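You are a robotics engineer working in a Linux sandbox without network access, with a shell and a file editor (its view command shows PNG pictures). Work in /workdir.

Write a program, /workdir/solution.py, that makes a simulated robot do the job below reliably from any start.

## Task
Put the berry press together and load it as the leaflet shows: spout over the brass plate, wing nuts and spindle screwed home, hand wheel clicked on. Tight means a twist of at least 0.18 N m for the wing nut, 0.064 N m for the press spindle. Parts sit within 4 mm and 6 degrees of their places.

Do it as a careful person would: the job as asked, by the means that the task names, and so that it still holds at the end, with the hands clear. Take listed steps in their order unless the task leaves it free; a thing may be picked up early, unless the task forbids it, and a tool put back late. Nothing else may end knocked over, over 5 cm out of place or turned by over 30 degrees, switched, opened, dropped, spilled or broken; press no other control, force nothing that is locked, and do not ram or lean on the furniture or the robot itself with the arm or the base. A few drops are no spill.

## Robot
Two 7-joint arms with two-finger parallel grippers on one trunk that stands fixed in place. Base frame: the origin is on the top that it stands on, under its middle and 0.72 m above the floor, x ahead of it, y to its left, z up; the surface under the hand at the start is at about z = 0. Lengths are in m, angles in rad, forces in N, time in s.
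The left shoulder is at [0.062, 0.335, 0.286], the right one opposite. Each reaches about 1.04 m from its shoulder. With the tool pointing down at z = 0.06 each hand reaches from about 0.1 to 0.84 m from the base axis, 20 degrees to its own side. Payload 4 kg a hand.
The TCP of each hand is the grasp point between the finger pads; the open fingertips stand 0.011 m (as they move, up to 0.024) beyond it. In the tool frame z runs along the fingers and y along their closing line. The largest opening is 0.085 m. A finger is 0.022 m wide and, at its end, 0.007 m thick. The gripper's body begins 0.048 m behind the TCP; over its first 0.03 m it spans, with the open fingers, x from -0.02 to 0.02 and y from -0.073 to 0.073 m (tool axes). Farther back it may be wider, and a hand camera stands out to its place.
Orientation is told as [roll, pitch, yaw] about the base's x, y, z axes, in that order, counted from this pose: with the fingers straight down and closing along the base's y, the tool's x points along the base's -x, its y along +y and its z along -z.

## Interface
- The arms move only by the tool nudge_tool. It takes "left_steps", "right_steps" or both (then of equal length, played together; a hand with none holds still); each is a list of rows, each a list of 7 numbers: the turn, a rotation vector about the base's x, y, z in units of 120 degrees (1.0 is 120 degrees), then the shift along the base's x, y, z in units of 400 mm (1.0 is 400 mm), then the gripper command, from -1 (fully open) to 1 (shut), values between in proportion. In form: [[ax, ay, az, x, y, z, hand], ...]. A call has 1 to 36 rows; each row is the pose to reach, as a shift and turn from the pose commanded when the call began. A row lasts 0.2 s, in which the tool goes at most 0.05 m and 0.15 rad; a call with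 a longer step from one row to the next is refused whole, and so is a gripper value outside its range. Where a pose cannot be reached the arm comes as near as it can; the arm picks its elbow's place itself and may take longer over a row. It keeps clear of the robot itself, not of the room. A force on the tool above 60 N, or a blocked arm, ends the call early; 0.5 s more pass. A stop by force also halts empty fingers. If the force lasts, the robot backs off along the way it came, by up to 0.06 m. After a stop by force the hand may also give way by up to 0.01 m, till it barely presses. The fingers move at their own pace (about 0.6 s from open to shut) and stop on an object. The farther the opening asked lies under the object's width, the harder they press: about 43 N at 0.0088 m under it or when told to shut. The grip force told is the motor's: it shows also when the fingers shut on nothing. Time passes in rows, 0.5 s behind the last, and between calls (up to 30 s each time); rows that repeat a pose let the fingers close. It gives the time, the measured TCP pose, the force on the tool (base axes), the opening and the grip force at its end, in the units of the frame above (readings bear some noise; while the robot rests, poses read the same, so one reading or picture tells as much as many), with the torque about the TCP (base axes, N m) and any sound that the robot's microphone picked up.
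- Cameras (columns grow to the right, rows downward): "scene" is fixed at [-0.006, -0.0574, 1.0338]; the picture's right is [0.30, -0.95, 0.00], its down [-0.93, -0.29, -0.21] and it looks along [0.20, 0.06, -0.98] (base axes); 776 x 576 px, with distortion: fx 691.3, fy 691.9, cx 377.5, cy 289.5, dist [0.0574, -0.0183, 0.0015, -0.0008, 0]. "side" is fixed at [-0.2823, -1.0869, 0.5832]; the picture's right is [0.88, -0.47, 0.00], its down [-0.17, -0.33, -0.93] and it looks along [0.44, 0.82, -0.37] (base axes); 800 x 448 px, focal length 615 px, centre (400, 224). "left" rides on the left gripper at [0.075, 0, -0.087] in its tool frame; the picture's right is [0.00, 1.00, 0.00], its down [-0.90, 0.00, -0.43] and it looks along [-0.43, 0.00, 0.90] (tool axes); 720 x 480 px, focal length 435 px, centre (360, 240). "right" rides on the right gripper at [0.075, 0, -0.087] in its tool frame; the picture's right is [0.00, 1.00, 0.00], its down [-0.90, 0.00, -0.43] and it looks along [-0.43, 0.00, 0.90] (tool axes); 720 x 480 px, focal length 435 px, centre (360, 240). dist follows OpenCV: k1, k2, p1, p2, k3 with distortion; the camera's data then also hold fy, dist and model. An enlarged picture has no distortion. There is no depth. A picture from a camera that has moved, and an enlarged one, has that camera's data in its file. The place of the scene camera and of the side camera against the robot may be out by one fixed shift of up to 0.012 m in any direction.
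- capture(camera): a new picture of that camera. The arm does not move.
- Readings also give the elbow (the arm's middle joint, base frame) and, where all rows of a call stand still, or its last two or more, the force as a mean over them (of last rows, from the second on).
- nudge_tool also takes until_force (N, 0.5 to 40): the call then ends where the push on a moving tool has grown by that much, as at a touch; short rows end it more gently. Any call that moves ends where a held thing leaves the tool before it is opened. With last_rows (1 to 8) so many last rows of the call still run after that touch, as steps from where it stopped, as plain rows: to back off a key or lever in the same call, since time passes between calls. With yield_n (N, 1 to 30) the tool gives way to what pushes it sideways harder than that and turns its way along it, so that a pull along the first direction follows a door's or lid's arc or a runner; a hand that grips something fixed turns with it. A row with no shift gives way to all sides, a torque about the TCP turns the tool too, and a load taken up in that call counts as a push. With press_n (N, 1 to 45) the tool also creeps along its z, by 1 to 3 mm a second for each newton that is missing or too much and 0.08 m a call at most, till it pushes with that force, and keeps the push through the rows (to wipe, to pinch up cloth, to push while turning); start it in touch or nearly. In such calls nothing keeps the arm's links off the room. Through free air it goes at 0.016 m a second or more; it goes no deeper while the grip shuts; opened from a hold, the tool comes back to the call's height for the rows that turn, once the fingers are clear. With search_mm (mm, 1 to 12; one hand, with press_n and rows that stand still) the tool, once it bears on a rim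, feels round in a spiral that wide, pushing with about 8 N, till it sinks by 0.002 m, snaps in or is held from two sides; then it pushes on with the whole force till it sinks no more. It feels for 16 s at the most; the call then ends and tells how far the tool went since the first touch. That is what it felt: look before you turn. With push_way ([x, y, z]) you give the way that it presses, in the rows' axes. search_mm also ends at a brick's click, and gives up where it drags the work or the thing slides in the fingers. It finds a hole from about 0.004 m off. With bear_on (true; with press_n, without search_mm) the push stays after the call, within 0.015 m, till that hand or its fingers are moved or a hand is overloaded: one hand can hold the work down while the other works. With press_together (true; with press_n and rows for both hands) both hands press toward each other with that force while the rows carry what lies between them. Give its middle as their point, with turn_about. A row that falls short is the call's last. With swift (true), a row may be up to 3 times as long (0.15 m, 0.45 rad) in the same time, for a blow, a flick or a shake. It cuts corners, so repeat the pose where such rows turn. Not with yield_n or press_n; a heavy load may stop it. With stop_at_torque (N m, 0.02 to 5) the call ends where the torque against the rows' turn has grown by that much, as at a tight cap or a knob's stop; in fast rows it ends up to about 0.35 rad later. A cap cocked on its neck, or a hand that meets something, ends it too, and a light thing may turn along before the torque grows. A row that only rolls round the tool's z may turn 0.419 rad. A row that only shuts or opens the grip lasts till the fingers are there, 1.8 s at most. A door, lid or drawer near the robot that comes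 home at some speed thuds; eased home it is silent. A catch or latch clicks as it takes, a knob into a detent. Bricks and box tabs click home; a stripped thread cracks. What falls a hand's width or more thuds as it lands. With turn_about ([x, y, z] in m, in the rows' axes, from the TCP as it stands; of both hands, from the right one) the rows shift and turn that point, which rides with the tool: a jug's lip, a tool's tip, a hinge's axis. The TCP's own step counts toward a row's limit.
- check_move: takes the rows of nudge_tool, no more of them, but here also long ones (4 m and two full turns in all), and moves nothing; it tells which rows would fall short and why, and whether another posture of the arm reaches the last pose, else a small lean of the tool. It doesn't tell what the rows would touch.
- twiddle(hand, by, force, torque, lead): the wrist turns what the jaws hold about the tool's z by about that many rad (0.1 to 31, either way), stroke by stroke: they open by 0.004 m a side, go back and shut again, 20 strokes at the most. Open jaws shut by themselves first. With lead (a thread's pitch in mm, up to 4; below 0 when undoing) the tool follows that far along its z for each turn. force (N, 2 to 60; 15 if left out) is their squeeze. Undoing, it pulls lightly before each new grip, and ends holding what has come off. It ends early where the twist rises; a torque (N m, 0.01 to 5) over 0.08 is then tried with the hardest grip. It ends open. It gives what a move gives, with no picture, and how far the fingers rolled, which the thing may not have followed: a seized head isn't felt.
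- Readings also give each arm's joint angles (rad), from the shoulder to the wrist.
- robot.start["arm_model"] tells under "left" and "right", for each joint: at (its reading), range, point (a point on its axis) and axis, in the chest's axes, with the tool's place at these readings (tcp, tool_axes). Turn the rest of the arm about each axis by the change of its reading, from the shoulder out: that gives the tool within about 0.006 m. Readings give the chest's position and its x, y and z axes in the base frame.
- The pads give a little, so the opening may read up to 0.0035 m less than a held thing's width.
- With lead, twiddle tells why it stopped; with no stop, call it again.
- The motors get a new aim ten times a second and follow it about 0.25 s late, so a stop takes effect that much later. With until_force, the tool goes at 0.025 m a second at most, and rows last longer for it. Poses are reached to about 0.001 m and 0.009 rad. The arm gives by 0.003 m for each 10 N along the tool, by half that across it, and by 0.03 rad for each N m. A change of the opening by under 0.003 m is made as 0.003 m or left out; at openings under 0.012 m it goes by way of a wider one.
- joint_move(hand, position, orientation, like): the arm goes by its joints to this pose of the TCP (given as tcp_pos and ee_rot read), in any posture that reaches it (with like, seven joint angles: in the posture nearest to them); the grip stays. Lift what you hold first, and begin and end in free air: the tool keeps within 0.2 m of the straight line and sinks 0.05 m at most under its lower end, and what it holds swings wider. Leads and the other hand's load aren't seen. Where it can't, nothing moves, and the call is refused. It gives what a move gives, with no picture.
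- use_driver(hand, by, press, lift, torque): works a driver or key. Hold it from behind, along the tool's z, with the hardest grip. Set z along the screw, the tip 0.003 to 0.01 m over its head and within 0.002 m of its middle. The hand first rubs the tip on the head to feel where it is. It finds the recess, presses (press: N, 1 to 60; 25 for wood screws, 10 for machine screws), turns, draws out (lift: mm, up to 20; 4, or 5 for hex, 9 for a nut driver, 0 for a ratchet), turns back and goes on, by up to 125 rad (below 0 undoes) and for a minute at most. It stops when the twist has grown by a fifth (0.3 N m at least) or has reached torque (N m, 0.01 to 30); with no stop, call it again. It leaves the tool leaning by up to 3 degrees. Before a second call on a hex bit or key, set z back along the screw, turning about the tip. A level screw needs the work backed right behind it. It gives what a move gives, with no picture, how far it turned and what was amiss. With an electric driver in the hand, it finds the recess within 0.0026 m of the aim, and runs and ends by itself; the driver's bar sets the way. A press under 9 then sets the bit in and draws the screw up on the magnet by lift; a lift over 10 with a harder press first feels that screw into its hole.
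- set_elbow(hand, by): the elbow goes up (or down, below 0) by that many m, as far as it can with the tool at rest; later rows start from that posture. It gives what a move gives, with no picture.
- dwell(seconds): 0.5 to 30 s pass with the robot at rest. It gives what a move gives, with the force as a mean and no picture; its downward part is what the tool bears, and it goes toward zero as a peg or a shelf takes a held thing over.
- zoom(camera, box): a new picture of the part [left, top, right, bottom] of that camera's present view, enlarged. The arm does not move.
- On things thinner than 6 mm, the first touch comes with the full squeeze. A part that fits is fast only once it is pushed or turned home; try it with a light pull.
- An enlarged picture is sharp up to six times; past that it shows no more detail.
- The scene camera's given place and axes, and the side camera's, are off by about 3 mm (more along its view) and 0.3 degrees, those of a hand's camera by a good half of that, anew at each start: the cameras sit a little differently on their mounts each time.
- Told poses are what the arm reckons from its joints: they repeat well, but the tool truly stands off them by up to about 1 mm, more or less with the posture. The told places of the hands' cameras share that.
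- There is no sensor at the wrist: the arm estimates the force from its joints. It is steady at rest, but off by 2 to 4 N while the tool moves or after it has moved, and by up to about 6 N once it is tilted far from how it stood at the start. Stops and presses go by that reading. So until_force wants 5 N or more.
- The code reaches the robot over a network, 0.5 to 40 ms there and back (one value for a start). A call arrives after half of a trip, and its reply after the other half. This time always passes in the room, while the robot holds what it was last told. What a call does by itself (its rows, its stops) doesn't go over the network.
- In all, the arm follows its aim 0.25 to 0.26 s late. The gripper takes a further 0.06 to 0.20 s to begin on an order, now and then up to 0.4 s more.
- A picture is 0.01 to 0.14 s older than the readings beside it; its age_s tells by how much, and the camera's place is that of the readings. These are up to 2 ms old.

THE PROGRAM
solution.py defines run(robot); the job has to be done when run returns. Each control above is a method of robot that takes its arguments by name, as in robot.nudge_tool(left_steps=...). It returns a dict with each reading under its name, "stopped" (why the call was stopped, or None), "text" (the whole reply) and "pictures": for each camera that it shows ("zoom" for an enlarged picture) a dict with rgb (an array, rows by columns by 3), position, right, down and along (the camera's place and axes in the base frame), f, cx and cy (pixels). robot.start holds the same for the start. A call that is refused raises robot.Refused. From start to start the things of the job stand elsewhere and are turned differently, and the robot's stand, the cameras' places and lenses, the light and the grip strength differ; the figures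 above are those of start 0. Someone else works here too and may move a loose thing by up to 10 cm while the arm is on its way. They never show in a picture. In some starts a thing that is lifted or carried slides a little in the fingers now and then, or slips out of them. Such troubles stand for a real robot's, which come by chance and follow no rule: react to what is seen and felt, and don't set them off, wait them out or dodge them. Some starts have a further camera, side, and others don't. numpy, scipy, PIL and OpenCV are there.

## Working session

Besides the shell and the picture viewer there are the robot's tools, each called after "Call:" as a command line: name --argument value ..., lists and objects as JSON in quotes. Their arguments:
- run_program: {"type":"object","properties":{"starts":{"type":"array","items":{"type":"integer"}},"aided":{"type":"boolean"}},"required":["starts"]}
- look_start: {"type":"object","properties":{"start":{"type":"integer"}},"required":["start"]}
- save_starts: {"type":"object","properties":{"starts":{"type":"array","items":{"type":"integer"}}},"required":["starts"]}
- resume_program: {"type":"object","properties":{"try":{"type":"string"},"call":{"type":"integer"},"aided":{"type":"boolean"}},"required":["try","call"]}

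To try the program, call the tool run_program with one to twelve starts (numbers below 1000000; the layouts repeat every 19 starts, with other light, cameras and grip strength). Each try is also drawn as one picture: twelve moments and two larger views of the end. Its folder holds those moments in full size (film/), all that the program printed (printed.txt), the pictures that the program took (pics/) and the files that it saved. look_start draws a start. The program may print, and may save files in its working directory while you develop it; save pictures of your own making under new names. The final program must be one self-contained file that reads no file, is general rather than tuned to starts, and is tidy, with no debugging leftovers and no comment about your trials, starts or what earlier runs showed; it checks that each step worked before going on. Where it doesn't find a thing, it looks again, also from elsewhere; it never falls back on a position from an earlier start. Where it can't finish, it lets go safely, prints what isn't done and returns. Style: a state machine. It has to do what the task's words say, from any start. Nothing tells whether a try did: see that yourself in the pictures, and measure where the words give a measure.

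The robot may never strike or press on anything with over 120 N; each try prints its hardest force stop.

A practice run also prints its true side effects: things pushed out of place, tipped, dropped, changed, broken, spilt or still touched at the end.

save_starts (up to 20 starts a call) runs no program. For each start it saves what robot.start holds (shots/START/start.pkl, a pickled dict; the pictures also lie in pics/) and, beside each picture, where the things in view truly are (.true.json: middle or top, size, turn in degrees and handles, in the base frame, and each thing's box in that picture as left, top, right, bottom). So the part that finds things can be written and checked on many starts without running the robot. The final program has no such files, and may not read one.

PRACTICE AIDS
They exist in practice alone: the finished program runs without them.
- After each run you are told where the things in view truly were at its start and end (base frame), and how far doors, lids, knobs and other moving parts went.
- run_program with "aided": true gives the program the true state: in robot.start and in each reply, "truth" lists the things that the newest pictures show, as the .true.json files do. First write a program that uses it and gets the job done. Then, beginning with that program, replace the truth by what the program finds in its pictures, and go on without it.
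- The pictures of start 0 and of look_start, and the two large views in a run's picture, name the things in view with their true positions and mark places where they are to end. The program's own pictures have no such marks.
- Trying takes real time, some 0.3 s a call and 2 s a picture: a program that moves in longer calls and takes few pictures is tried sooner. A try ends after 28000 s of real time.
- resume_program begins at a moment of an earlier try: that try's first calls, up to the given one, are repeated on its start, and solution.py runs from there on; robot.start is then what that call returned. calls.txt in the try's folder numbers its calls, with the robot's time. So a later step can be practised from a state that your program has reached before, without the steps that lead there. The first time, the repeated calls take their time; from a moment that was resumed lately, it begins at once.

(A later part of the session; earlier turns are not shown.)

```bash
cd /workdir && ls -la . src dev runs && wc -l src/* dev/*.py
```

```text
.:
total 120
drwxr-xr-x  9 agent agent  4096 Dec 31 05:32 .
drwxr-xr-x 22 root  root   4096 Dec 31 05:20 ..
drwxr-xr-x  2 agent agent  4096 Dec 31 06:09 dev
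drwxr-xr-x  2 agent agent  4096 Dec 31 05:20 pics
drwxr-xr-x 23 agent agent  4096 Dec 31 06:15 runs
drwxr-xr-x 22 agent agent  4096 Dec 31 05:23 shots
-rw-r--r--  1 agent agent 81548 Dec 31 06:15 solution.py
drwxr-xr-x  2 agent agent  4096 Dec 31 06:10 src
drwxr-xr-x  3 agent agent  4096 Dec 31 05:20 start0
drwxr-xr-x  2 agent agent  4096 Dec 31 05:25 view

dev:
total 108
drwxr-xr-x 2 agent agent 4096 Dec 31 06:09 .
drwxr-xr-x 9 agent agent 4096 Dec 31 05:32 ..
-rw-r--r-- 1 agent agent  825 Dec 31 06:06 build.py
-rw-r--r-- 1 agent agent 2594 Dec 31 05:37 bundle.py
-rw-r--r-- 1 agent agent 1769 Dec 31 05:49 collect.py
-rw-r--r-- 1 agent agent  287 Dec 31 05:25 common.py
-rw-r--r-- 1 agent agent 2747 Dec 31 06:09 core.py
-rw-r--r-- 1 agent agent 5328 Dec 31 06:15 debug.py
-rw-r--r-- 1 agent agent 1398 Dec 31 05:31 e1.py
-rw-r--r-- 1 agent agent 6107 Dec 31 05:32 geo.py
-rw-r--r-- 1 agent agent 3738 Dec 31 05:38 geodefs.py
-rw-r--r-- 1 agent agent 3442 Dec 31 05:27 lib0.py
-rw-r--r-- 1 agent agent 2588 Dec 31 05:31 m1.py
-rw-r--r-- 1 agent agent  754 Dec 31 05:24 mont.py
-rwxr-xr-x 1 agent agent  258 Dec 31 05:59 par.sh
-rw-r--r-- 1 agent agent  547 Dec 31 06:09 show.py
-rw-r--r-- 1 agent agent 1258 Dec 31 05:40 t.py
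-rw-r--r-- 1 agent agent  883 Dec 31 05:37 t2.py
-rw-r--r-- 1 agent agent 2120 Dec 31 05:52 t3.py
-rw-r--r-- 1 agent agent  743 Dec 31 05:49 t4.py
-rw-r--r-- 1 agent agent  470 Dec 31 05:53 t5.py
-rw-r--r-- 1 agent agent 1842 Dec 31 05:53 t6.py
-rw-r--r-- 1 agent agent 2412 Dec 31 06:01 t7.py
-rw-r--r-- 1 agent agent 2500 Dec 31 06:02 t8.py
-rw-r--r-- 1 agent agent  775 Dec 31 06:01 t9.py

runs:
total 92
drwxr-xr-x 23 agent agent 4096 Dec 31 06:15 .
drwxr-xr-x  9 agent agent 4096 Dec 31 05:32 ..
drwxr-xr-x  4 agent agent 4096 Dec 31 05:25 002_start14
drwxr-xr-x  4 agent agent 4096 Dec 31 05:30 003_start12
drwxr-xr-x  4 agent agent 4096 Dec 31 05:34 004_start8
drwxr-xr-x  4 agent agent 4096 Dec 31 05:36 005_start8
drwxr-xr-x  4 agent agent 4096 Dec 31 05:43 006_start0
drwxr-xr-x  4 agent agent 4096 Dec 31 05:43 006_start7
drwxr-xr-x  4 agent agent 4096 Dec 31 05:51 007_start20
drwxr-xr-x  4 agent agent 4096 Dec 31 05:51 007_start24
drwxr-xr-x  4 agent agent 4096 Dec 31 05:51 007_start25
drwxr-xr-x  4 agent agent 4096 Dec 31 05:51 007_start29
drwxr-xr-x  4 agent agent 4096 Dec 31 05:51 007_start30
drwxr-xr-x  4 agent agent 4096 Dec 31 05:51 007_start32
drwxr-xr-x  4 agent agent 4096 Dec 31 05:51 007_start35
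drwxr-xr-x  4 agent agent 4096 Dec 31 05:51 007_start37
drwxr-xr-x  4 agent agent 4096 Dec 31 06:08 008_start0
drwxr-xr-x  4 agent agent 4096 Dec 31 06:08 008_start8
drwxr-xr-x  4 agent agent 4096 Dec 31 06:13 009_start0
drwxr-xr-x  4 agent agent 4096 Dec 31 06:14 009_start8
drwxr-xr-x  4 agent agent 4096 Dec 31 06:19 010_start0
drwxr-xr-x  4 agent agent 4096 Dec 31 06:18 010_start7
drwxr-xr-x  4 agent agent 4096 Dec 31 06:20 010_start8

src:
total 100
drwxr-xr-x 2 agent agent  4096 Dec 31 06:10 .
drwxr-xr-x 9 agent agent  4096 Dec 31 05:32 ..
-rw-r--r-- 1 agent agent  2652 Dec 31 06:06 00_head.py
-rw-r--r-- 1 agent agent  6455 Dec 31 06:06 10_shape.py
-rw-r--r-- 1 agent agent  6735 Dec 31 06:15 12_parts.py
-rw-r--r-- 1 agent agent  6990 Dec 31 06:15 14_things.py
-rw-r--r-- 1 agent agent 11368 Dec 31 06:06 20_view.py
-rw-r--r-- 1 agent agent  4261 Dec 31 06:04 22_survey.py
-rw-r--r-- 1 agent agent 18981 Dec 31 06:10 30_arm.py
-rw-r--r-- 1 agent agent  8642 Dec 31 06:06 40_scene.py
-rw-r--r-- 1 agent agent 10136 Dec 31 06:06 50_job.py
    92 src/00_head.py
   130 src/10_shape.py
   166 src/12_parts.py
   124 src/14_things.py
   200 src/20_view.py
    73 src/22_survey.py
   367 src/30_arm.py
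   148 src/40_scene.py
   239 src/50_job.py
    13 dev/build.py
    37 dev/bundle.py
    26 dev/collect.py
     8 dev/common.py
    47 dev/core.py
    79 dev/debug.py
    31 dev/e1.py
    81 dev/geo.py
    44 dev/geodefs.py
    60 dev/lib0.py
    32 dev/m1.py
    15 dev/mont.py
    10 dev/show.py
    19 dev/t.py
    14 dev/t2.py
    27 dev/t3.py
    15 dev/t4.py
     8 dev/t5.py
    35 dev/t6.py
    33 dev/t7.py
    25 dev/t8.py
    11 dev/t9.py
  2209 total
```

```bash
cd /workdir && cat src/00_head.py src/10_shape.py src/12_parts.py
```

```text
"""Put the berry press together and load it, in the order of the leaflet."""

import collections
import enum
import functools
import heapq
import itertools

import cv2
import numpy as np
from scipy.spatial import ConvexHull
from scipy.spatial.transform import Rotation

cv2.setNumThreads(1)

MM = 0.001
DEG = np.pi / 180
X, Y, Z = np.eye(3)
HANDS = ("left", "right")

# Which of the turns about and shifts along x, y and z a fit may make.
ANY_WAY, UPRIGHT, ON_TABLE = (1, 1, 1, 1, 1, 1), (0, 0, 1, 1, 1, 1), (0, 0, 1, 1, 1, 0)
SHIFT_ONLY, SIDEWAYS, IN_FINGERS = (0, 0, 0, 1, 1, 1), (0, 0, 0, 1, 1, 0), (0, 1, 0, 1, 1, 1)


# ----------------------------------------------------------------------------
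# Poses (4 x 4 matrices, in metres)
# ----------------------------------------------------------------------------

def unit(v):
    v = np.asarray(v, float)
    return v / np.maximum(np.linalg.norm(v, axis=-1, keepdims=True), 1e-12)


def rot(vector):
    return Rotation.from_rotvec(vector).as_matrix()


def rotvec(matrix):
    return Rotation.from_matrix(matrix[..., :3, :3]).as_rotvec()


def pose(position=(0, 0, 0), axes=np.eye(3)):
    position, axes = np.asarray(position, float), np.asarray(axes, float)
    out = np.zeros(np.broadcast_shapes(position.shape[:-1], axes.shape[:-2]) + (4, 4))
    out[..., :3, :3], out[..., :3, 3], out[..., 3, 3] = axes, position, 1
    return out


def turn(vector):
    return pose(axes=rot(vector))


def inv(frame):
    return np.linalg.inv(frame)


def apply(frame, points):
    """Points given in `frame`, told in the frame's parent; frames may be stacked."""
    points = np.asarray(points)
    if points.ndim == 1:
        return frame[..., :3, :3] @ points + frame[..., :3, 3]
    return points @ np.swapaxes(frame[..., :3, :3], -1, -2) + frame[..., None, :3, 3]


def angle(a, b):
    return np.arccos(np.clip(np.sum(unit(a) * unit(b), -1), -1, 1))


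def swing(a, b):
    """The rotation vector of the shortest turn from direction a to direction b."""
    return unit(np.cross(a, b)) * angle(a, b)[..., None]


def wrap(a):
    return (a + np.pi) % (2 * np.pi) - np.pi


def heading(v):
    return np.arctan2(v[..., 1], v[..., 0])


def compass(a):
    return np.stack([np.cos(a), np.sin(a), np.zeros_like(a)], -1)


def attitudes(tilts, step, yaws=(0,)):
    """Axes tilted by each of `tilts` toward all sides, `step` apart, each turned by each of `yaws`; in degrees."""
    return np.array([rot(compass(side) * tilt * DEG) @ rot(yaw * DEG * Z) for tilt in tilts for yaw in yaws
                     for side in np.linspace(0, 2 * np.pi, max(1, round(360 * np.sin(tilt * DEG) / step)), False)])


# ----------------------------------------------------------------------------
# Models of the things: their sharp edges and their solid bodies
# ----------------------------------------------------------------------------

class Shape:
    """Edges to look for, and solids that hide edges or stand in the way. Built in mm.

    A rounded shape shows its edges only where they make its outline.
    """

    def __init__(self, spacing, rounded=False):
        self.spacing, self.rounded = spacing, rounded
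        self.points = np.zeros((0, 3))
        self.tangents = np.zeros((0, 3))
        self.flanks = np.zeros(0)
        self.tubes = []
        self.hulls = []
        self.facets = []
        self.corners = np.zeros((0, 3))

    def _edge(self, points, tangents, flank=0.0):
        self.points = np.vstack([self.points, points * MM])
        self.tangents = np.vstack([self.tangents, np.broadcast_to(unit(tangents), points.shape)])
        self.flanks = np.r_[self.flanks, np.full(len(points), flank * MM)]
        return self

    def _solid(self, corners):
        self.corners = np.vstack([self.corners, corners * MM])
        self.centre = (self.corners.min(0) + self.corners.max(0)) / 2
        self.radius = np.linalg.norm(self.corners - self.centre, axis=1).max()
        return self

    def ring(self, r, z, x=0, y=0):
        a = np.linspace(0, 2 * np.pi, max(12, int(2 * np.pi * r / self.spacing)), endpoint=False)
        return self._edge(r * compass(a) + [x, y, z], compass(a + np.pi / 2))

    def line(self, a, b, flank=0.0):
        a, b = np.asarray(a, float), np.asarray(b, float)
        count = max(1, round(np.linalg.norm(b - a) / self.spacing))
        return self._edge(a + np.outer((np.arange(count) + 0.5) / count, b - a), b - a, flank)

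    def loop(self, corners):
        for a, b in zip(corners, np.roll(corners, 1, 0)):
            self.line(a, b)
        return self

    def frame(self, xs, ys, z):
        return self.loop([(xs[0], ys[0], z), (xs[1], ys[0], z), (xs[1], ys[1], z), (xs[0], ys[1], z)])

    def wall(self, r, z0, z1, x=0, y=0):
        """The two outlines of a cylinder, which shift with the place of the eye."""
        return self.line((x, y, z0), (x, y, z1), r).line((x, y, z0), (x, y, z1), -r)

    def tube(self, r, z0, z1, bore=0, x=0, y=0):
        self.tubes.append([v * MM for v in (r, z0, z1, bore, x, y)])
        rim = r * compass(np.arange(24) * 15 * DEG)
        return self._solid(np.vstack([rim + [x, y, z0], rim + [x, y, z1]]))

    def hull(self, corners):
        corners = np.asarray(corners, float)
        hull = ConvexHull(corners * MM)
        self.hulls.append(np.unique(hull.equations.round(6) + 0.0, axis=0).astype(np.float32))
        self.facets.extend(hull.points[hull.simplices])
        return self._solid(corners)

    def box(self, xs, ys, zs):
        return self.hull(list(itertools.product(xs, ys, zs)))

    def surface(self):
        """Points spread over the solids."""
        step, found = max(self.spacing, 3) * MM, []
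        for r, z0, z1, bore, x, y in self.tubes:
            circles = [(r, z) for z in np.linspace(z0, z1, int((z1 - z0) / step) + 2)]
            circles += itertools.product(np.arange(bore, r, step), (z0, z1))
            found += [a * compass(np.linspace(0, 2 * np.pi, int(2 * np.pi * a / step) + 2)) + [x, y, z]
                      for a, z in circles]
        for facet in self.facets:
            n = int(np.linalg.norm(facet - np.roll(facet, 1, 0), axis=1).max() / step) + 1
            found.append(np.array([(i, j, n - i - j) for i in range(n + 1) for j in range(n + 1 - i)]) @ facet / n)
        found = np.vstack([self.corners] + found)
        return found[np.unique(np.round(found / step), axis=0, return_index=True)[1]]

    def edges(self, eyes, pick):
        """The picked edge points as seen from each eye: eyes by points by 3."""
        way = eyes[:, None] - self.points[pick]
        side = unit(np.stack([-way[..., 1], way[..., 0], np.zeros(way.shape[:2])], -1))
        return self.points[pick] + side * self.flanks[pick, None]

    def hides(self, points, eyes, beyond=False, graze=0.0008):
        """Whether the line of sight from each point to its eye runs through a solid, also `beyond` the point."""
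        way = unit(eyes[:, None] - points).astype(np.float32) + np.float32(1e-7)
        points = points.astype(np.float32)
        hidden = np.zeros(points.shape[:2], bool)
        flat = way[..., 0] ** 2 + way[..., 1] ** 2
        skin, begin = 0.3 * graze, -1 if beyond else 0
        for r, z0, z1, bore, x, y in self.tubes:
            a, b = (z0 + skin - points[..., 2]) / way[..., 2], (z1 - skin - points[..., 2]) / way[..., 2]
            px, py = points[..., 0] - x, points[..., 1] - y
            mid = -(px * way[..., 0] + py * way[..., 1]) / flat
            miss = px ** 2 + py ** 2 - mid ** 2 * flat
            half = np.sqrt(np.maximum((r - skin) ** 2 - miss, 0) / flat)
            enter = np.maximum(np.maximum(np.minimum(a, b), mid - half), begin)
            leave = np.minimum(np.maximum(a, b), mid + half)
            depth = leave - enter
            if bore:
                half = np.sqrt(np.maximum((bore + skin) ** 2 - miss, 0) / flat)
                depth -= np.maximum(np.minimum(leave, mid + half) - np.maximum(enter, mid - half), 0)
            hidden |= depth > graze
        for planes in self.hulls:
            slope = planes[:, :3] @ way.reshape(-1, 3).T + np.float32(1e-9)
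            reach = -(planes[:, :3] @ points.reshape(-1, 3).T + planes[:, 3:] + skin) / slope
            enter = np.where(slope < 0, reach, begin).max(0)
            leave = np.where(slope > 0, reach, 9).min(0)
            hidden |= (leave - enter > graze).reshape(hidden.shape)
        return hidden

    def distance(self, points):
        """About how far each point is outside the solids; below zero inside."""
        best = np.full(len(points), np.inf)
        for r, z0, z1, bore, x, y in self.tubes:
            radial = np.hypot(points[:, 0] - x, points[:, 1] - y)
            a = np.maximum(radial - r, bore - radial) if bore else radial - r
            b = np.maximum(z0 - points[:, 2], points[:, 2] - z1)
            best = np.minimum(best, np.where((a > 0) & (b > 0), np.hypot(a, b), np.maximum(a, b)))
        for planes in self.hulls:
            best = np.minimum(best, (planes[:, :3] @ points.T + planes[:, 3:]).max(0))
        return best


POST = 69            # mm from the middle of the press to each post
FLIP = rot(X * np.pi)


def foot_shape():
    """The origin is under the middle of the ring; the brass plate lies toward -y."""
    s = Shape(3).box((-86, 86), (-74, 60), (0, 13.2)).tube(55.8, 12, 20.2, bore=52)
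    s.ring(55.8, 20.1).ring(52, 20.4).frame((-32.4, 32.4), (-70, -57.6), 13.9)
    s.frame((-85.8, 85.8), (-73.5, 59.4), 12.9)
    for x in (-POST, POST):
        s.tube(7.5, 12, 112.8, x=x).wall(7.55, 20, 112, x=x).ring(7.55, 112.8, x=x)
        s.tube(4, 112, 138.9, x=x).wall(4.05, 114, 137, x=x).ring(3.1, 139.7, x=x)
    return s


def pan_shape():
    """The spout points toward -y."""
    s = Shape(2).tube(50.8, 0, 23.9, bore=47.5).tube(50.8, 0, 3.5).box((-8.6, 8.6), (-76, -50), (9, 11))
    s.ring(50.8, 23.9).ring(47.5, 23.8).ring(50.9, 1).wall(50.9, 2, 23)
    s.spacing = 1
    for side in (-1, 1):
        s.box((6.4 * side, 8.6 * side), (-76, -50), (9, 21.2))
        for x, z in ((8.6, 21.2), (6.4, 21.2), (8.6, 9)):
            s.line((x * side, -52, z), (x * side, -76, z))
    return s.line((-8, -76.2, 10.3), (8, -76.2, 10.3))


def strainer_shape():
    s = Shape(2).tube(46, 0, 4).tube(28.7, 3, 12.6).tube(27.2, 12, 14)
    return s.ring(46, 4).ring(46, 0).ring(28.7, 4).ring(28.7, 12.6).ring(27.2, 14)


def cage_shape():
    s = Shape(2).tube(36, 0, 60, bore=30.5).wall(36.4, 1, 59)
    for z in (0, 60):
        s.ring(35.8, z).ring(30.5, z)
    for z in (7, 15, 45, 53):
        s.ring(36.6, z)
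    return s


def pouch_shape():
    s = Shape(1.5, rounded=True).wall(26.7, 10, 26)
    for r, z in ((26.7, 10), (26, 5.4), (24.6, 2), (20, -0.5)):
        s.tube(r, z, 36 - z).ring(r, z).ring(r, 36 - z)
    return s


def plate_shape():
    s = Shape(1.5).tube(29, 0, 10).tube(7, 9, 22.4).tube(5.6, 22, 24).ring(29, 10).ring(29, 0).wall(29, 0, 10)
    s.spacing = 0.8
    return s.ring(7, 22.4).ring(5.6, 24).wall(7, 11, 22)


def block_shape():
    s = Shape(1).tube(17, 0, 16, bore=8).tube(17, 15, 21.1).tube(16, 21, 22).wall(17, 0, 21)
    return s.ring(9, 22.3).ring(16, 22.1).ring(17, 21.1).ring(17, 15.6).ring(17, 0).ring(8, 0)


def yoke_shape():
    s = Shape(2.5).box((-84, 84), (-14, 14), (0, 11.8)).tube(12.6, 11, 17.4, bore=6.6)
    s.frame((-84, 84), (-14, 14), 11.8).frame((-84, 84), (-14, 14), 0)
    s.spacing = 1
    for z in (0, 11.8):
        s.ring(5, z, x=POST).ring(5, z, x=-POST)
    return s.ring(12.6, 17.4).ring(6.6, 17.3).ring(7.4, 18).ring(6.6, 0)


def nut_shape():
    """The wings stand along x."""
    s = Shape(0.8).tube(8, 0, 9.6, bore=4.3).wall(8, 1, 9).ring(8, 9.5).ring(8, 0.5)
    s.ring(4.3, 9.5).ring(5, 10.1).ring(4.3, 0.4)
    wing = [(8.2, 2.2), (11.7, 3.3), (17.8, 9.9), (17.9, 17.6), (13.4, 19), (6.9, 10.9)]
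    for side in (-1, 1):
        s.hull([(side * x, y, z) for x, z in wing for y in (-1.85, 1.85)])
        for y, ((x0, z0), (x1, z1)) in itertools.product((-1.85, 1.85), zip(wing, wing[1:])):
            s.line((side * x0, y, z0), (side * x1, y, z1))
        for x, z in wing[2:5]:
            s.line((side * x, -1.6, z), (side * x, 1.6, z))
    return s


def spindle_shape():
    """The thread looks thinner than it is, as its flanks mirror what lies behind."""
    s = Shape(0.8).tube(4.6, 0.7, 44).tube(13.6, 43.3, 56.2).tube(4.9, 55, 67.5).tube(3.2, 67, 68.2)
    s.wall(4.6, 2, 38).wall(13.8, 44, 55).wall(4.9, 57, 66)
    return s.ring(4.4, 0.7).ring(13.6, 43.3).ring(13.6, 56.2).ring(3.2, 68.2)


def wheel_shape():
    s = Shape(1.5).tube(29, 2.5, 10.5, bore=22.9).tube(27, 0.5, 12.5, bore=22.9).tube(11, 0, 15.5)
    s.ring(29, 10.5).ring(29, 2.5).wall(29, 3, 10).ring(11, 15.5).ring(5.5, 0)
    return s.ring(27, 12.5).ring(22.9, 12.5).ring(27, 0.5).ring(22.9, 0.5)


def board_shape():
    return Shape(5).box((-140, 140), (-120, 120), (0, 10)).frame((-140, 140), (-120, 120), 10)


def socket_shape():
    """The wooden socket on one of the boards."""
    s = Shape(1.5).tube(14, 0, 27.8, bore=7).wall(14, 1, 27)
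    return s.ring(14, 27.6).ring(7, 27.7).ring(14, 0)


def leaflet_shape():
    """A sheet that leans back on its stand, facing -x."""
    sheet = [(-96, -210, 7), (-96, 210, 7), (53, 210, 264), (53, -210, 264)]
    return Shape(8).hull(sheet + list(itertools.product((-96, 97), (-210, 210), (0,)))).loop(sheet)


def mast_shape():
    """The robot's own mast, between the arms."""
    s = Shape(10).tube(60, 0, 90).box((-120, 90), (-35, 35), (80, 125))
    return s.hull([(x + dx, y, z) for x, z in ((0, 100), (-150, 800)) for dx in (-30, 30) for y in (-30, 30)])


def finger_reach(gap):
    """How far the fingertips stand beyond the TCP at an opening, both in mm."""
    return np.sqrt(57.5 ** 2 - (gap / 2 - 5.5) ** 2) - 33


def pad_shape(gap):
    """The edges of the two finger pads that the hand's own camera sees."""
    s, tip, inner = Shape(0.5), finger_reach(gap) + 0.8, gap * 0.504
    for side in (-1, 1):
        face, seam, back = side * inner, side * (inner + 1.5), side * (inner + 6.65)
        s.box((-10, 10), (face, back), (tip - 35, tip - 3))
        for x, y in ((11, seam), (11, back), (-11, face)):
            s.line((x, y, tip - 5), (x, y, tip - 36))
        s.line((10.3, face, tip - 2.4), (10.3, back, tip - 2.4)).line((11, seam, tip - 37.5), (11, back, tip - 37.5))
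        s.line((6, face, tip), (-6, face, tip))
    return s


@functools.lru_cache(None)
def finger_shape(gap):
    """Both fingers with their links, in the tool's axes, at an opening in whole mm."""
    s, tip, y = Shape(3), finger_reach(gap), gap / 2
    heel = (61 + 0.1 * gap, -68 - 0.3 * gap)
    outlines = [
        (11, [(y, tip), (y + 7, tip), (y + 7, tip - 38), (y, tip - 38)]),
        (8, [(y + 7, tip - 6), (y + 13, tip - 6), (y + 13, tip - 38), (y + 7, tip - 38)]),
        (19.5, [(y, tip - 38), (y + 14, tip - 36), (6, -80), (20, -80)]),
        (13.5, [(y + 13, tip - 36), (y + 28, tip - 43), (y + 32, tip - 50), heel, (heel[0], heel[1] + 9), (30, -88)]),
    ]
    for side, (half, outline) in itertools.product((-1, 1), outlines):
        s.hull([(x, side * a, b) for a, b in outline for x in (-half, half)])
    return s


def palm_shape():
    """The rest of the hand with its cameras, and the wrist, in the tool's axes."""
    s = Shape(9).hull([(x, side * y, z) for x in (-18, 18) for side in (-1, 1)
                       for y, z in ((20, -48), (43, -80), (38, -105))])
    s.tube(39, -250, -104).tube(46, -355, -250).box((-55, -30), (-18, 18), (-121, -83))
    return s.box((36, 100), (-18, 18), (-125, -83)).box((33, 81), (-46, 46), (-168, -138))


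PALM = palm_shape()
MAST = mast_shape()
COLUMN = Shape(10).tube(52, 0, 160).tube(72, 150, 335)
UPPER_ARM = Shape(25).tube(60, 0, 465)
FOREARM = Shape(25).tube(52, 0, 315)
```

```bash
cd /workdir && cat src/14_things.py src/20_view.py
```

```text
# ----------------------------------------------------------------------------
# The things of the job
# ----------------------------------------------------------------------------

# A tint weighs how much redder, yellower and lighter than the table a spot is, how busy it is, and
# whether its grain runs away from the robot. The last number is the threshold.
RED, PINK = (3, 0, 0.3, 0.5, 0, 0.8), (2.1, -3.4, -0.9, -0.5, 0, 0.6)
WHITE, STEEL = (-6, -2.8, -0.5, 0.6, 0, 1), (-4.8, -1.3, -1.4, 1.7, 0, 1)
BROWN, DARK = (4.3, -1, 0, 2, 0, 0.4), (-1.5, 0.3, -0.7, 2.9, 0, 1.1)
SLATS, BRASS = (0.1, 1.2, -0.2, 2.3, 0, 0.9), (-0.4, 2.3, 1.4, 1.5, 0, 1.5)
BORED, PINE = (0, 0, 0.5, 2, 0, 0.6), (0, 0.6, 0.7, 0.3, 0.8, -0.4)

ALL_ROUND = range(0, 360, 15)

# `tool` is the hand's pose in the part's axes. Only a `final` grip lets the part be put into the press.
Grip = collections.namedtuple("Grip", "width tool cost final")


def top_grips(width, floor, yaws=ALL_ROUND, leans=(0, 8, 16, 24, 32), offset=(0, 0), cost=0.0):
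    """Grips from above across `width`, with the lowest corner of the fingertips at the height `floor`."""
    grips = []
    for yaw, lean in itertools.product(yaws, sorted({side * lean * DEG for lean in leans for side in (-1, 1)})):
        tips = pose(MM * np.array([offset[0] - 8 * np.sin(lean), offset[1], floor + 11 * abs(np.sin(lean))]))
        tool = turn(yaw * DEG * Z) @ tips @ pose(axes=rot(lean * Y) @ DOWN) @ pose(-finger_reach(width) * MM * Z)
        grips.append(Grip(width, tool, cost + 0.8 * abs(lean) + 3 * lean ** 2, True))
    return grips


def side_grips(width, height, yaws=range(0, 360, 10), depths=(7, 4)):
    """Grips from the side or from below, with the fingertips `depths` past the axis, to hand a part over."""
    return [Grip(width, pose(height * MM * Z, rot(yaw * DEG * Z) @ rot(lean * DEG * Y) @ DOWN)
                 @ pose((depth - finger_reach(width)) * MM * Z), 2 - 0.1 * depth + abs(abs(lean) - 95) / 100, False)
            for yaw in yaws for lean in (-150, -135, -120, -105, -90, -75, 75, 90, 105, 120, 135, 150)
            for depth in depths]


class Thing:
    """Something on the table, how it looks, and where it was last seen.

    It looks the same after a turn by `period` degrees about its axis (0: after any turn).
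    `grain` is the size in mm of the detail that would only mislead the search for its edges.
    """

    def __init__(self, name, shape, tint, period=0, tilts=(0,), grain=0.3, by_hue=False, least_share=0.42):
        self.name, self.shape, self.tint, self.period, self.tilts = name, shape, np.array(tint), period, tilts
        self.grain, self.by_hue, self.least_share = grain, by_hue, least_share
        self.free = UPRIGHT
        self.pose = None

    @property
    def centre(self):
        return apply(self.pose, self.shape.centre)

    def lowest(self, poses):
        return apply(poses, self.shape.corners)[..., 2].min(-1)

    def guesses(self, about, spread, count, tumbled=False):
        """Poses in which it might lie with its middle near the point."""
        random = np.random.default_rng(1)
        tilts = random.choice([*self.tilts, 25, 50, 75, 90, 90, 105, 160, 180] if tumbled else self.tilts, count)
        yaws = np.linspace(0, 2 * np.pi, count, endpoint=False)
        axes = rot(compass(random.uniform(0, 2 * np.pi, count)) * tilts[:, None] * DEG) @ rot(np.outer(yaws, Z))
        return pose(about + random.normal(0, spread, (count, 3)) - axes @ self.shape.centre, axes)


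class Part(Thing):
    """A part that goes into the press, centred on `base`, with its underside `height` mm above the table.

    It first meets its base `entry` mm above that. `twist` is the torque in N m that makes a thread tight.
    """

    def __init__(self, name, shape, tint, base, height, entry, grips, across=0, squeeze=9, fall=0, twist=0,
                 reversible=False, **looks):
        super().__init__(name, shape, tint, **looks)
        self.base, self.place, self.entry = base, pose((across * MM, 0, height * MM)), entry * MM
        self.grips, self.squeeze, self.twist, self.reversible = grips, squeeze, twist, reversible
        self.fall, self.free = fall * MM, ANY_WAY
        self.foot = getattr(base, "foot", base)
        self.fitted = False

    @property
    def seat(self):
        """Its pose once it is in its place."""
        seat, base = self.foot.pose @ self.place, self.base
        if base is not self.foot:
            top = base.shape.corners[:, 2].max() * Z
            seat[:3, 3] = apply(base.pose, top) - top + (self.place - base.place)[:3, 3]
        return seat

    def seen_at(self, at):
        upside_down = self.reversible and at[2, 2] < 0
        self.pose = at @ pose(2 * self.shape.centre, FLIP) if upside_down else at


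def press_parts(foot):
    """The parts in the order of the leaflet."""
    by_spout = top_grips(18, 9.5, [-90], offset=(66, 0))
    by_wall = [grip for y in (-49, 49) for grip in top_grips(5, 9.5, leans=(0, 12), offset=(0, y), cost=0.5)]
    pan = Part("juice pan", pan_shape(), WHITE, foot, 14, 7, by_spout + by_wall, period=360)
    strainer = Part("strainer plate", strainer_shape(), WHITE, pan, 18, 20, top_grips(57.4, 5), tilts=(0, 10))
    cage = Part("slatted cage", cage_shape(), SLATS, strainer, 22, 16, top_grips(72.5, 36) + side_grips(72.5, 15),
                reversible=True, tilts=(0, 12), grain=0.5)
    pouch = Part("berry pouch", pouch_shape(), PINK, cage, 32, 50, top_grips(53, 23) + side_grips(53, 12),
                 squeeze=4, fall=29, reversible=True, tilts=(0, 20), grain=0.8, by_hue=True)
    plate = Part("press plate", plate_shape(), BROWN, cage, 68, 14, top_grips(14, 11.5) + side_grips(58, 5),
                 tilts=(0, 12))
    block = Part("thrust block", block_shape(), DARK, plate, 78, 14, top_grips(34, 7) + side_grips(34, 8),
                 tilts=(0, 15, 30))
    yoke = Part("press yoke", yoke_shape(), RED, foot, 113, 27,
                top_grips(28, 2.5, (0, 180)) + top_grips(28, 5, (0, 180), cost=0.5), period=180, tilts=(0, 0, 10))
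    nut_grips = side_grips(35.8, 13.5, (90, 270))
    for floor in (2, 4.5):
        nut_grips += top_grips(16, floor, (0, 180), [0], cost=0.1 * floor)
        nut_grips += top_grips(35.8, floor + 5, (90, 270), [0], cost=0.5 + 0.1 * floor)
    nuts = [Part("wing nut", nut_shape(), BRASS, foot, 125, 15, nut_grips, across=across, twist=0.18,
                 period=180, tilts=(0, 0, 25, 50, 90, 122)) for across in (-POST, POST)]
    spindle = Part("press spindle", spindle_shape(), STEEL, yoke, 100, 31,
                   top_grips(28, 42.5, leans=[0]) + side_grips(11.5, 24) + side_grips(11.5, 17), twist=0.064,
                   tilts=(0, 68, 79, 79, 90, 100), grain=0.7, by_hue=True, least_share=0.33)
    wheel = Part("hand wheel", wheel_shape(), RED, spindle, 156, 13, top_grips(58, 1.5) + side_grips(58, 6.5),
                 tilts=(0, 15))
    return [pan, strainer, cage, pouch, plate, block, yoke, *nuts, spindle, wheel]


# ----------------------------------------------------------------------------
# Pictures, and fitting the models to them
# ----------------------------------------------------------------------------

class Picture:
    """One picture with its sharp edges, sorted by their direction for quick look-up."""

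    BINS = 12

    def __init__(self, data):
        self.f, self.cx, self.cy = data["f"], data["cx"] - 0.5, data["cy"] - 0.5
        self.rgb = np.ascontiguousarray(data["rgb"], np.uint8)
        self.height, self.width = self.rgb.shape[:2]
        self._find_edges()
        self._nearest = None

    def shrunk(self, by, hue_only=False):
        """A smaller copy, in which threads and knurls melt into plain outlines."""
        rows, cols = self.height // by, self.width // by
        rgb = cv2.resize(self.rgb[:rows * by, :cols * by], (cols, rows), interpolation=cv2.INTER_AREA)
        if hue_only:
            soft = cv2.GaussianBlur(rgb.astype(np.float32), (0, 0), 0.7) + 8
            rgb = np.minimum(128 * soft / soft.mean(2, keepdims=True), 255)
        return Picture({"rgb": rgb, "f": self.f / by, "cx": (self.cx + 0.5) / by, "cy": (self.cy + 0.5) / by})

    def _find_edges(self):
        image = np.sqrt(self.rgb.astype(np.float32) + 30) * 22

        def gradient(sigma):
            soft = cv2.GaussianBlur(image, (0, 0), sigma)
            return cv2.Sobel(soft, -1, 1, 0, scale=1 / 8), cv2.Sobel(soft, -1, 0, 1, scale=1 / 8)

        def total(channels):
            return channels[..., 0] + channels[..., 1] + channels[..., 2]

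        (gx, gy), (wide_x, wide_y) = gradient(0.9), gradient(3.0)
        xx, xy, yy = total(gx * gx), total(gx * gy), total(gy * gy)
        strength = np.sqrt((xx + yy) / 2 + np.hypot((xx - yy) / 2, xy))
        sine, cosine, energy = (cv2.GaussianBlur(v, (0, 0), 1.3) for v in (2 * xy, xx - yy, xx + yy))
        across = 0.5 * np.arctan2(sine, cosine)
        nx, ny = np.cos(across), np.sin(across)
        sharp = np.sqrt(total(((gx - wide_x) * nx[..., None] + (gy - wide_y) * ny[..., None]) ** 2))
        v, u = np.indices(strength.shape, dtype=np.float32)
        ahead = cv2.remap(strength, u + nx, v + ny, cv2.INTER_LINEAR)
        behind = cv2.remap(strength, u - nx, v - ny, cv2.INTER_LINEAR)
        grain = max(0.3, np.percentile(sharp[::3, ::3], 40))
        keep = (strength >= ahead) & (strength > behind) & (sharp > 2 * grain) & (sharp > 0.3 * strength)
        keep &= (strength > 2.2 * grain) & (np.hypot(sine, cosine) > 0.55 * energy)
        keep &= strength > 0.2 * cv2.dilate(strength, np.ones((9, 9), np.uint8))
        keep[:3] = keep[-3:] = keep[:, :3] = keep[:, -3:] = False
        count, chain = cv2.connectedComponents(keep.astype(np.uint8))
        keep &= (np.bincount(chain[keep], sharp[keep] / grain - 2, count) > 14)[chain]
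        shift = 0.5 * (ahead - behind)[keep] / (2 * strength - ahead - behind)[keep]
        self.normals = np.column_stack([nx[keep], ny[keep]])
        self.edges = np.column_stack([u[keep], v[keep]]) + shift[:, None] * self.normals
        self.normals = np.vstack([[1, 0], self.normals]).astype(np.float32)[:65535]
        self.edges = np.vstack([[-9999, -9999], self.edges]).astype(np.float32)[:65535]

    def nearest(self, u, v, across):
        """For each place, the index of the nearest edge point whose normal is about `across`."""
        if self._nearest is None:
            self._nearest = np.zeros((self.BINS, self.height, self.width), np.uint16)
            cols, rows = np.round(self.edges).astype(int).T
            for k in range(self.BINS):
                alike = np.abs(self.normals[1:] @ compass(k * np.pi / self.BINS)[:2]) > np.cos(17 * DEG)
                index = np.flatnonzero(alike) + 1
                if len(index):
                    empty = np.ones((self.height, self.width), np.uint8)
                    empty[rows[index], cols[index]] = 0
                    _, label = cv2.distanceTransformWithLabels(empty, cv2.DIST_L2, 5, labelType=cv2.DIST_LABEL_PIXEL)
                    table = np.zeros(label.max() + 1, np.uint16)
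                    table[label[rows[index], cols[index]]] = index
                    self._nearest[k] = table[label]
        return self._nearest[np.round(across * self.BINS / np.pi).astype(int) % self.BINS,
                             np.clip(v + 0.5, 0, self.height - 1).astype(int),
                             np.clip(u + 0.5, 0, self.width - 1).astype(int)]


class View:
    """A picture, its camera's pose in some frame, and what blocks its sight there."""

    def __init__(self, picture, camera, blockers=()):
        self.picture, self.camera, self.blockers = picture, camera, list(blockers)
        self.eye = camera[:3, 3]

    def within(self, frame):
        """The same view, told in the axes of `frame`."""
        back = inv(frame)
        return View(self.picture, back @ self.camera, [(shape, back @ at) for shape, at in self.blockers])

    def behind(self, solids):
        """The same view, with more solids that block its sight."""
        return View(self.picture, self.camera, self.blockers + list(solids))

    def coarser(self, at, grain, hue_only=False):
        """The same view with pixels of about `grain` mm at the point `at`."""
        by = int(np.clip(round(grain * MM * self.picture.f / np.linalg.norm(at - self.eye)), 1, 6))
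        return View(self.picture.shrunk(by, hue_only), self.camera, self.blockers) if by > 1 or hue_only else self

    def project(self, points):
        p, local = self.picture, (points - self.eye) @ self.camera[:3, :3]
        depth = np.maximum(local[..., 2], 0.005)
        return p.cx + p.f * local[..., 0] / depth, p.cy + p.f * local[..., 1] / depth, depth

    def shows(self, u, v, border=3):
        return (u > border) & (v > border) & (u < self.picture.width - border) & (v < self.picture.height - border)

    def rays(self, u, v):
        p = self.picture
        return np.stack([(u - p.cx) / p.f, (v - p.cy) / p.f, np.ones_like(u)], -1) @ self.camera[:3, :3].T

    def covered(self, solids):
        """The pixels that show the solids, or nearly."""
        rows, cols = self.picture.height, self.picture.width
        v, u = np.mgrid[1:rows:3, 1:cols:3].astype(float)
        mask = np.zeros(u.shape, np.uint8)
        for shape, at in solids:
            us, vs, _ = self.project(apply(at, shape.corners))
            box = (u > us.min()) & (u < us.max()) & (v > vs.min()) & (v < vs.max())
            beyond = apply(inv(at), self.eye + 2 * self.rays(u[box], v[box]))
            mask[box] |= shape.hides(beyond[None], apply(inv(at), self.eye)[None])[0]
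        return cv2.resize(cv2.dilate(mask, None), (cols, rows), interpolation=cv2.INTER_NEAREST) > 0

    def sight(self, shape, poses, pick):
        """The picked edge points of the shape at each pose, in its own axes, and which are in sight."""
        eyes = apply(inv(poses), self.eye)
        points = shape.edges(eyes, pick)
        clear = ~shape.hides(points, eyes, shape.rounded)
        toward = apply(poses, shape.centre) - self.eye
        for blocker, at in self.blockers:
            aside = apply(at, blocker.centre) - self.eye
            if angle(toward, aside).min() < 1.3 * (shape.radius / np.linalg.norm(toward[0])
                                                   + blocker.radius / np.linalg.norm(aside)):
                clear &= ~blocker.hides(apply(inv(at) @ poses, points), apply(inv(at), self.eye)[None])
        return points, clear

    def match(self, points, tangents):
        """Pair model points with picture edges: the edges' planes of sight, the distances, a pixel's size."""
        p = self.picture
        u, v, depth = self.project(points)
        t = tangents @ self.camera[:3, :3]
        du, dv = t[..., 0] - t[..., 2] * (u - p.cx) / p.f, t[..., 1] - t[..., 2] * (v - p.cy) / p.f
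        index = p.nearest(u, v, np.arctan2(du, -dv))
        (eu, ev), (nu, nv) = p.edges.T[:, index], p.normals.T[:, index]
        planes = np.stack([nu, nv, -(nu * (eu - p.cx) + nv * (ev - p.cy)) / p.f], -1) @ self.camera[:3, :3].T
        across, along = (u - eu) * nu + (v - ev) * nv, (v - ev) * nu - (u - eu) * nv
        pixel = depth / p.f
        return planes, np.hypot(across, np.maximum(np.abs(along) - 1, 0)) * pixel, pixel, self.shows(u, v)


def fit(shape, poses, views, widths, samples=10 ** 6, free=ANY_WAY):
    """Pull each pose onto the edges in the views, with ever narrower `widths` (mm) of attraction.

    `free` tells which turns and shifts about x, y and z are allowed. Gives the poses, the best
    first, and for each the share of its visible edges that the pictures bear out.
    """
    pick = np.unique(np.linspace(0, len(shape.points) - 1, min(samples, len(shape.points))).astype(int))
    poses, free = poses.copy(), np.asarray(free, float)
    for step, width in enumerate([*widths, widths[-1]]):
        if step % 4 == 0 or step == len(widths):
            sights = [view.sight(shape, poses, pick) for view in views]
        centre = apply(poses, shape.centre)
        tangents = shape.tangents[pick] @ np.swapaxes(poses[:, :3, :3], 1, 2)
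        normal, pull = np.zeros((len(poses), 6, 6)), np.zeros((len(poses), 6, 1))
        found, expected = np.zeros((2, len(poses)))
        for view, (local, clear) in zip(views, sights):
            points = apply(poses, local)
            planes, apart, pixel, shown = view.match(points, tangents)
            weight = (clear & shown) / (1 + (apart / np.maximum(width * MM, 1.5 * pixel)) ** 2) ** 2
            rows = np.concatenate([np.cross(points - centre[:, None], planes) / shape.radius, planes], -1) * free
            weighted = np.swapaxes(rows * weight[..., None], 1, 2)
            normal += weighted @ rows
            pull -= weighted @ np.sum(planes * (points - view.eye), -1, keepdims=True)
            found += weight.sum(1)
            expected += (clear & shown).sum(1)
        if step == len(widths):
            shares = found / np.maximum(expected, 0.15 * len(pick))
            order = np.argsort(-shares * found ** 0.5)
            return poses[order], shares[order]
        change = np.linalg.solve(normal + np.eye(6) * (0.002 * width * found + 1e-3)[:, None, None], pull)[..., 0]
        poses[:, :3, :3] = rot(change[:, :3] / shape.radius) @ poses[:, :3, :3]
        poses[:, :3, 3] = centre + change[:, 3:] - poses[:, :3, :3] @ shape.centre


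def refine(thing, starts, views, reach=6, free=ANY_WAY):
    """The pose that suits the views best, and its share; sought within about `reach` mm of the starts."""
    shape, random = thing.shape, np.random.default_rng(0)
    at = apply(starts[0], shape.centre)
    coarse = [view.coarser(at, thing.grain, hue_only) for view in views for hue_only in {False, thing.by_hue}]
    poses, _ = fit(shape, starts, coarse, np.geomspace(reach, 1, 8), 90, free)
    for spread in (1, 0.6, 0.3):
        best = np.repeat(poses[:6], 10, 0)
        jolt = random.normal(0, min(reach, 3) * spread * MM, (len(best), 6)) * free
        jolt[::10] = 0
        shaken = pose(best[:, :3, 3] + jolt[:, 3:], rot(jolt[:, :3] / shape.radius) @ best[:, :3, :3])
        poses, _ = fit(shape, shaken, coarse, np.geomspace(4 * spread, 0.6, 8), 180, free)
    poses, shares = fit(shape, poses[:4], coarse if thing.by_hue else views, (0.6, 0.5, 0.4, 0.4, 0.4), free=free)
    return poses[0], shares[0]
```

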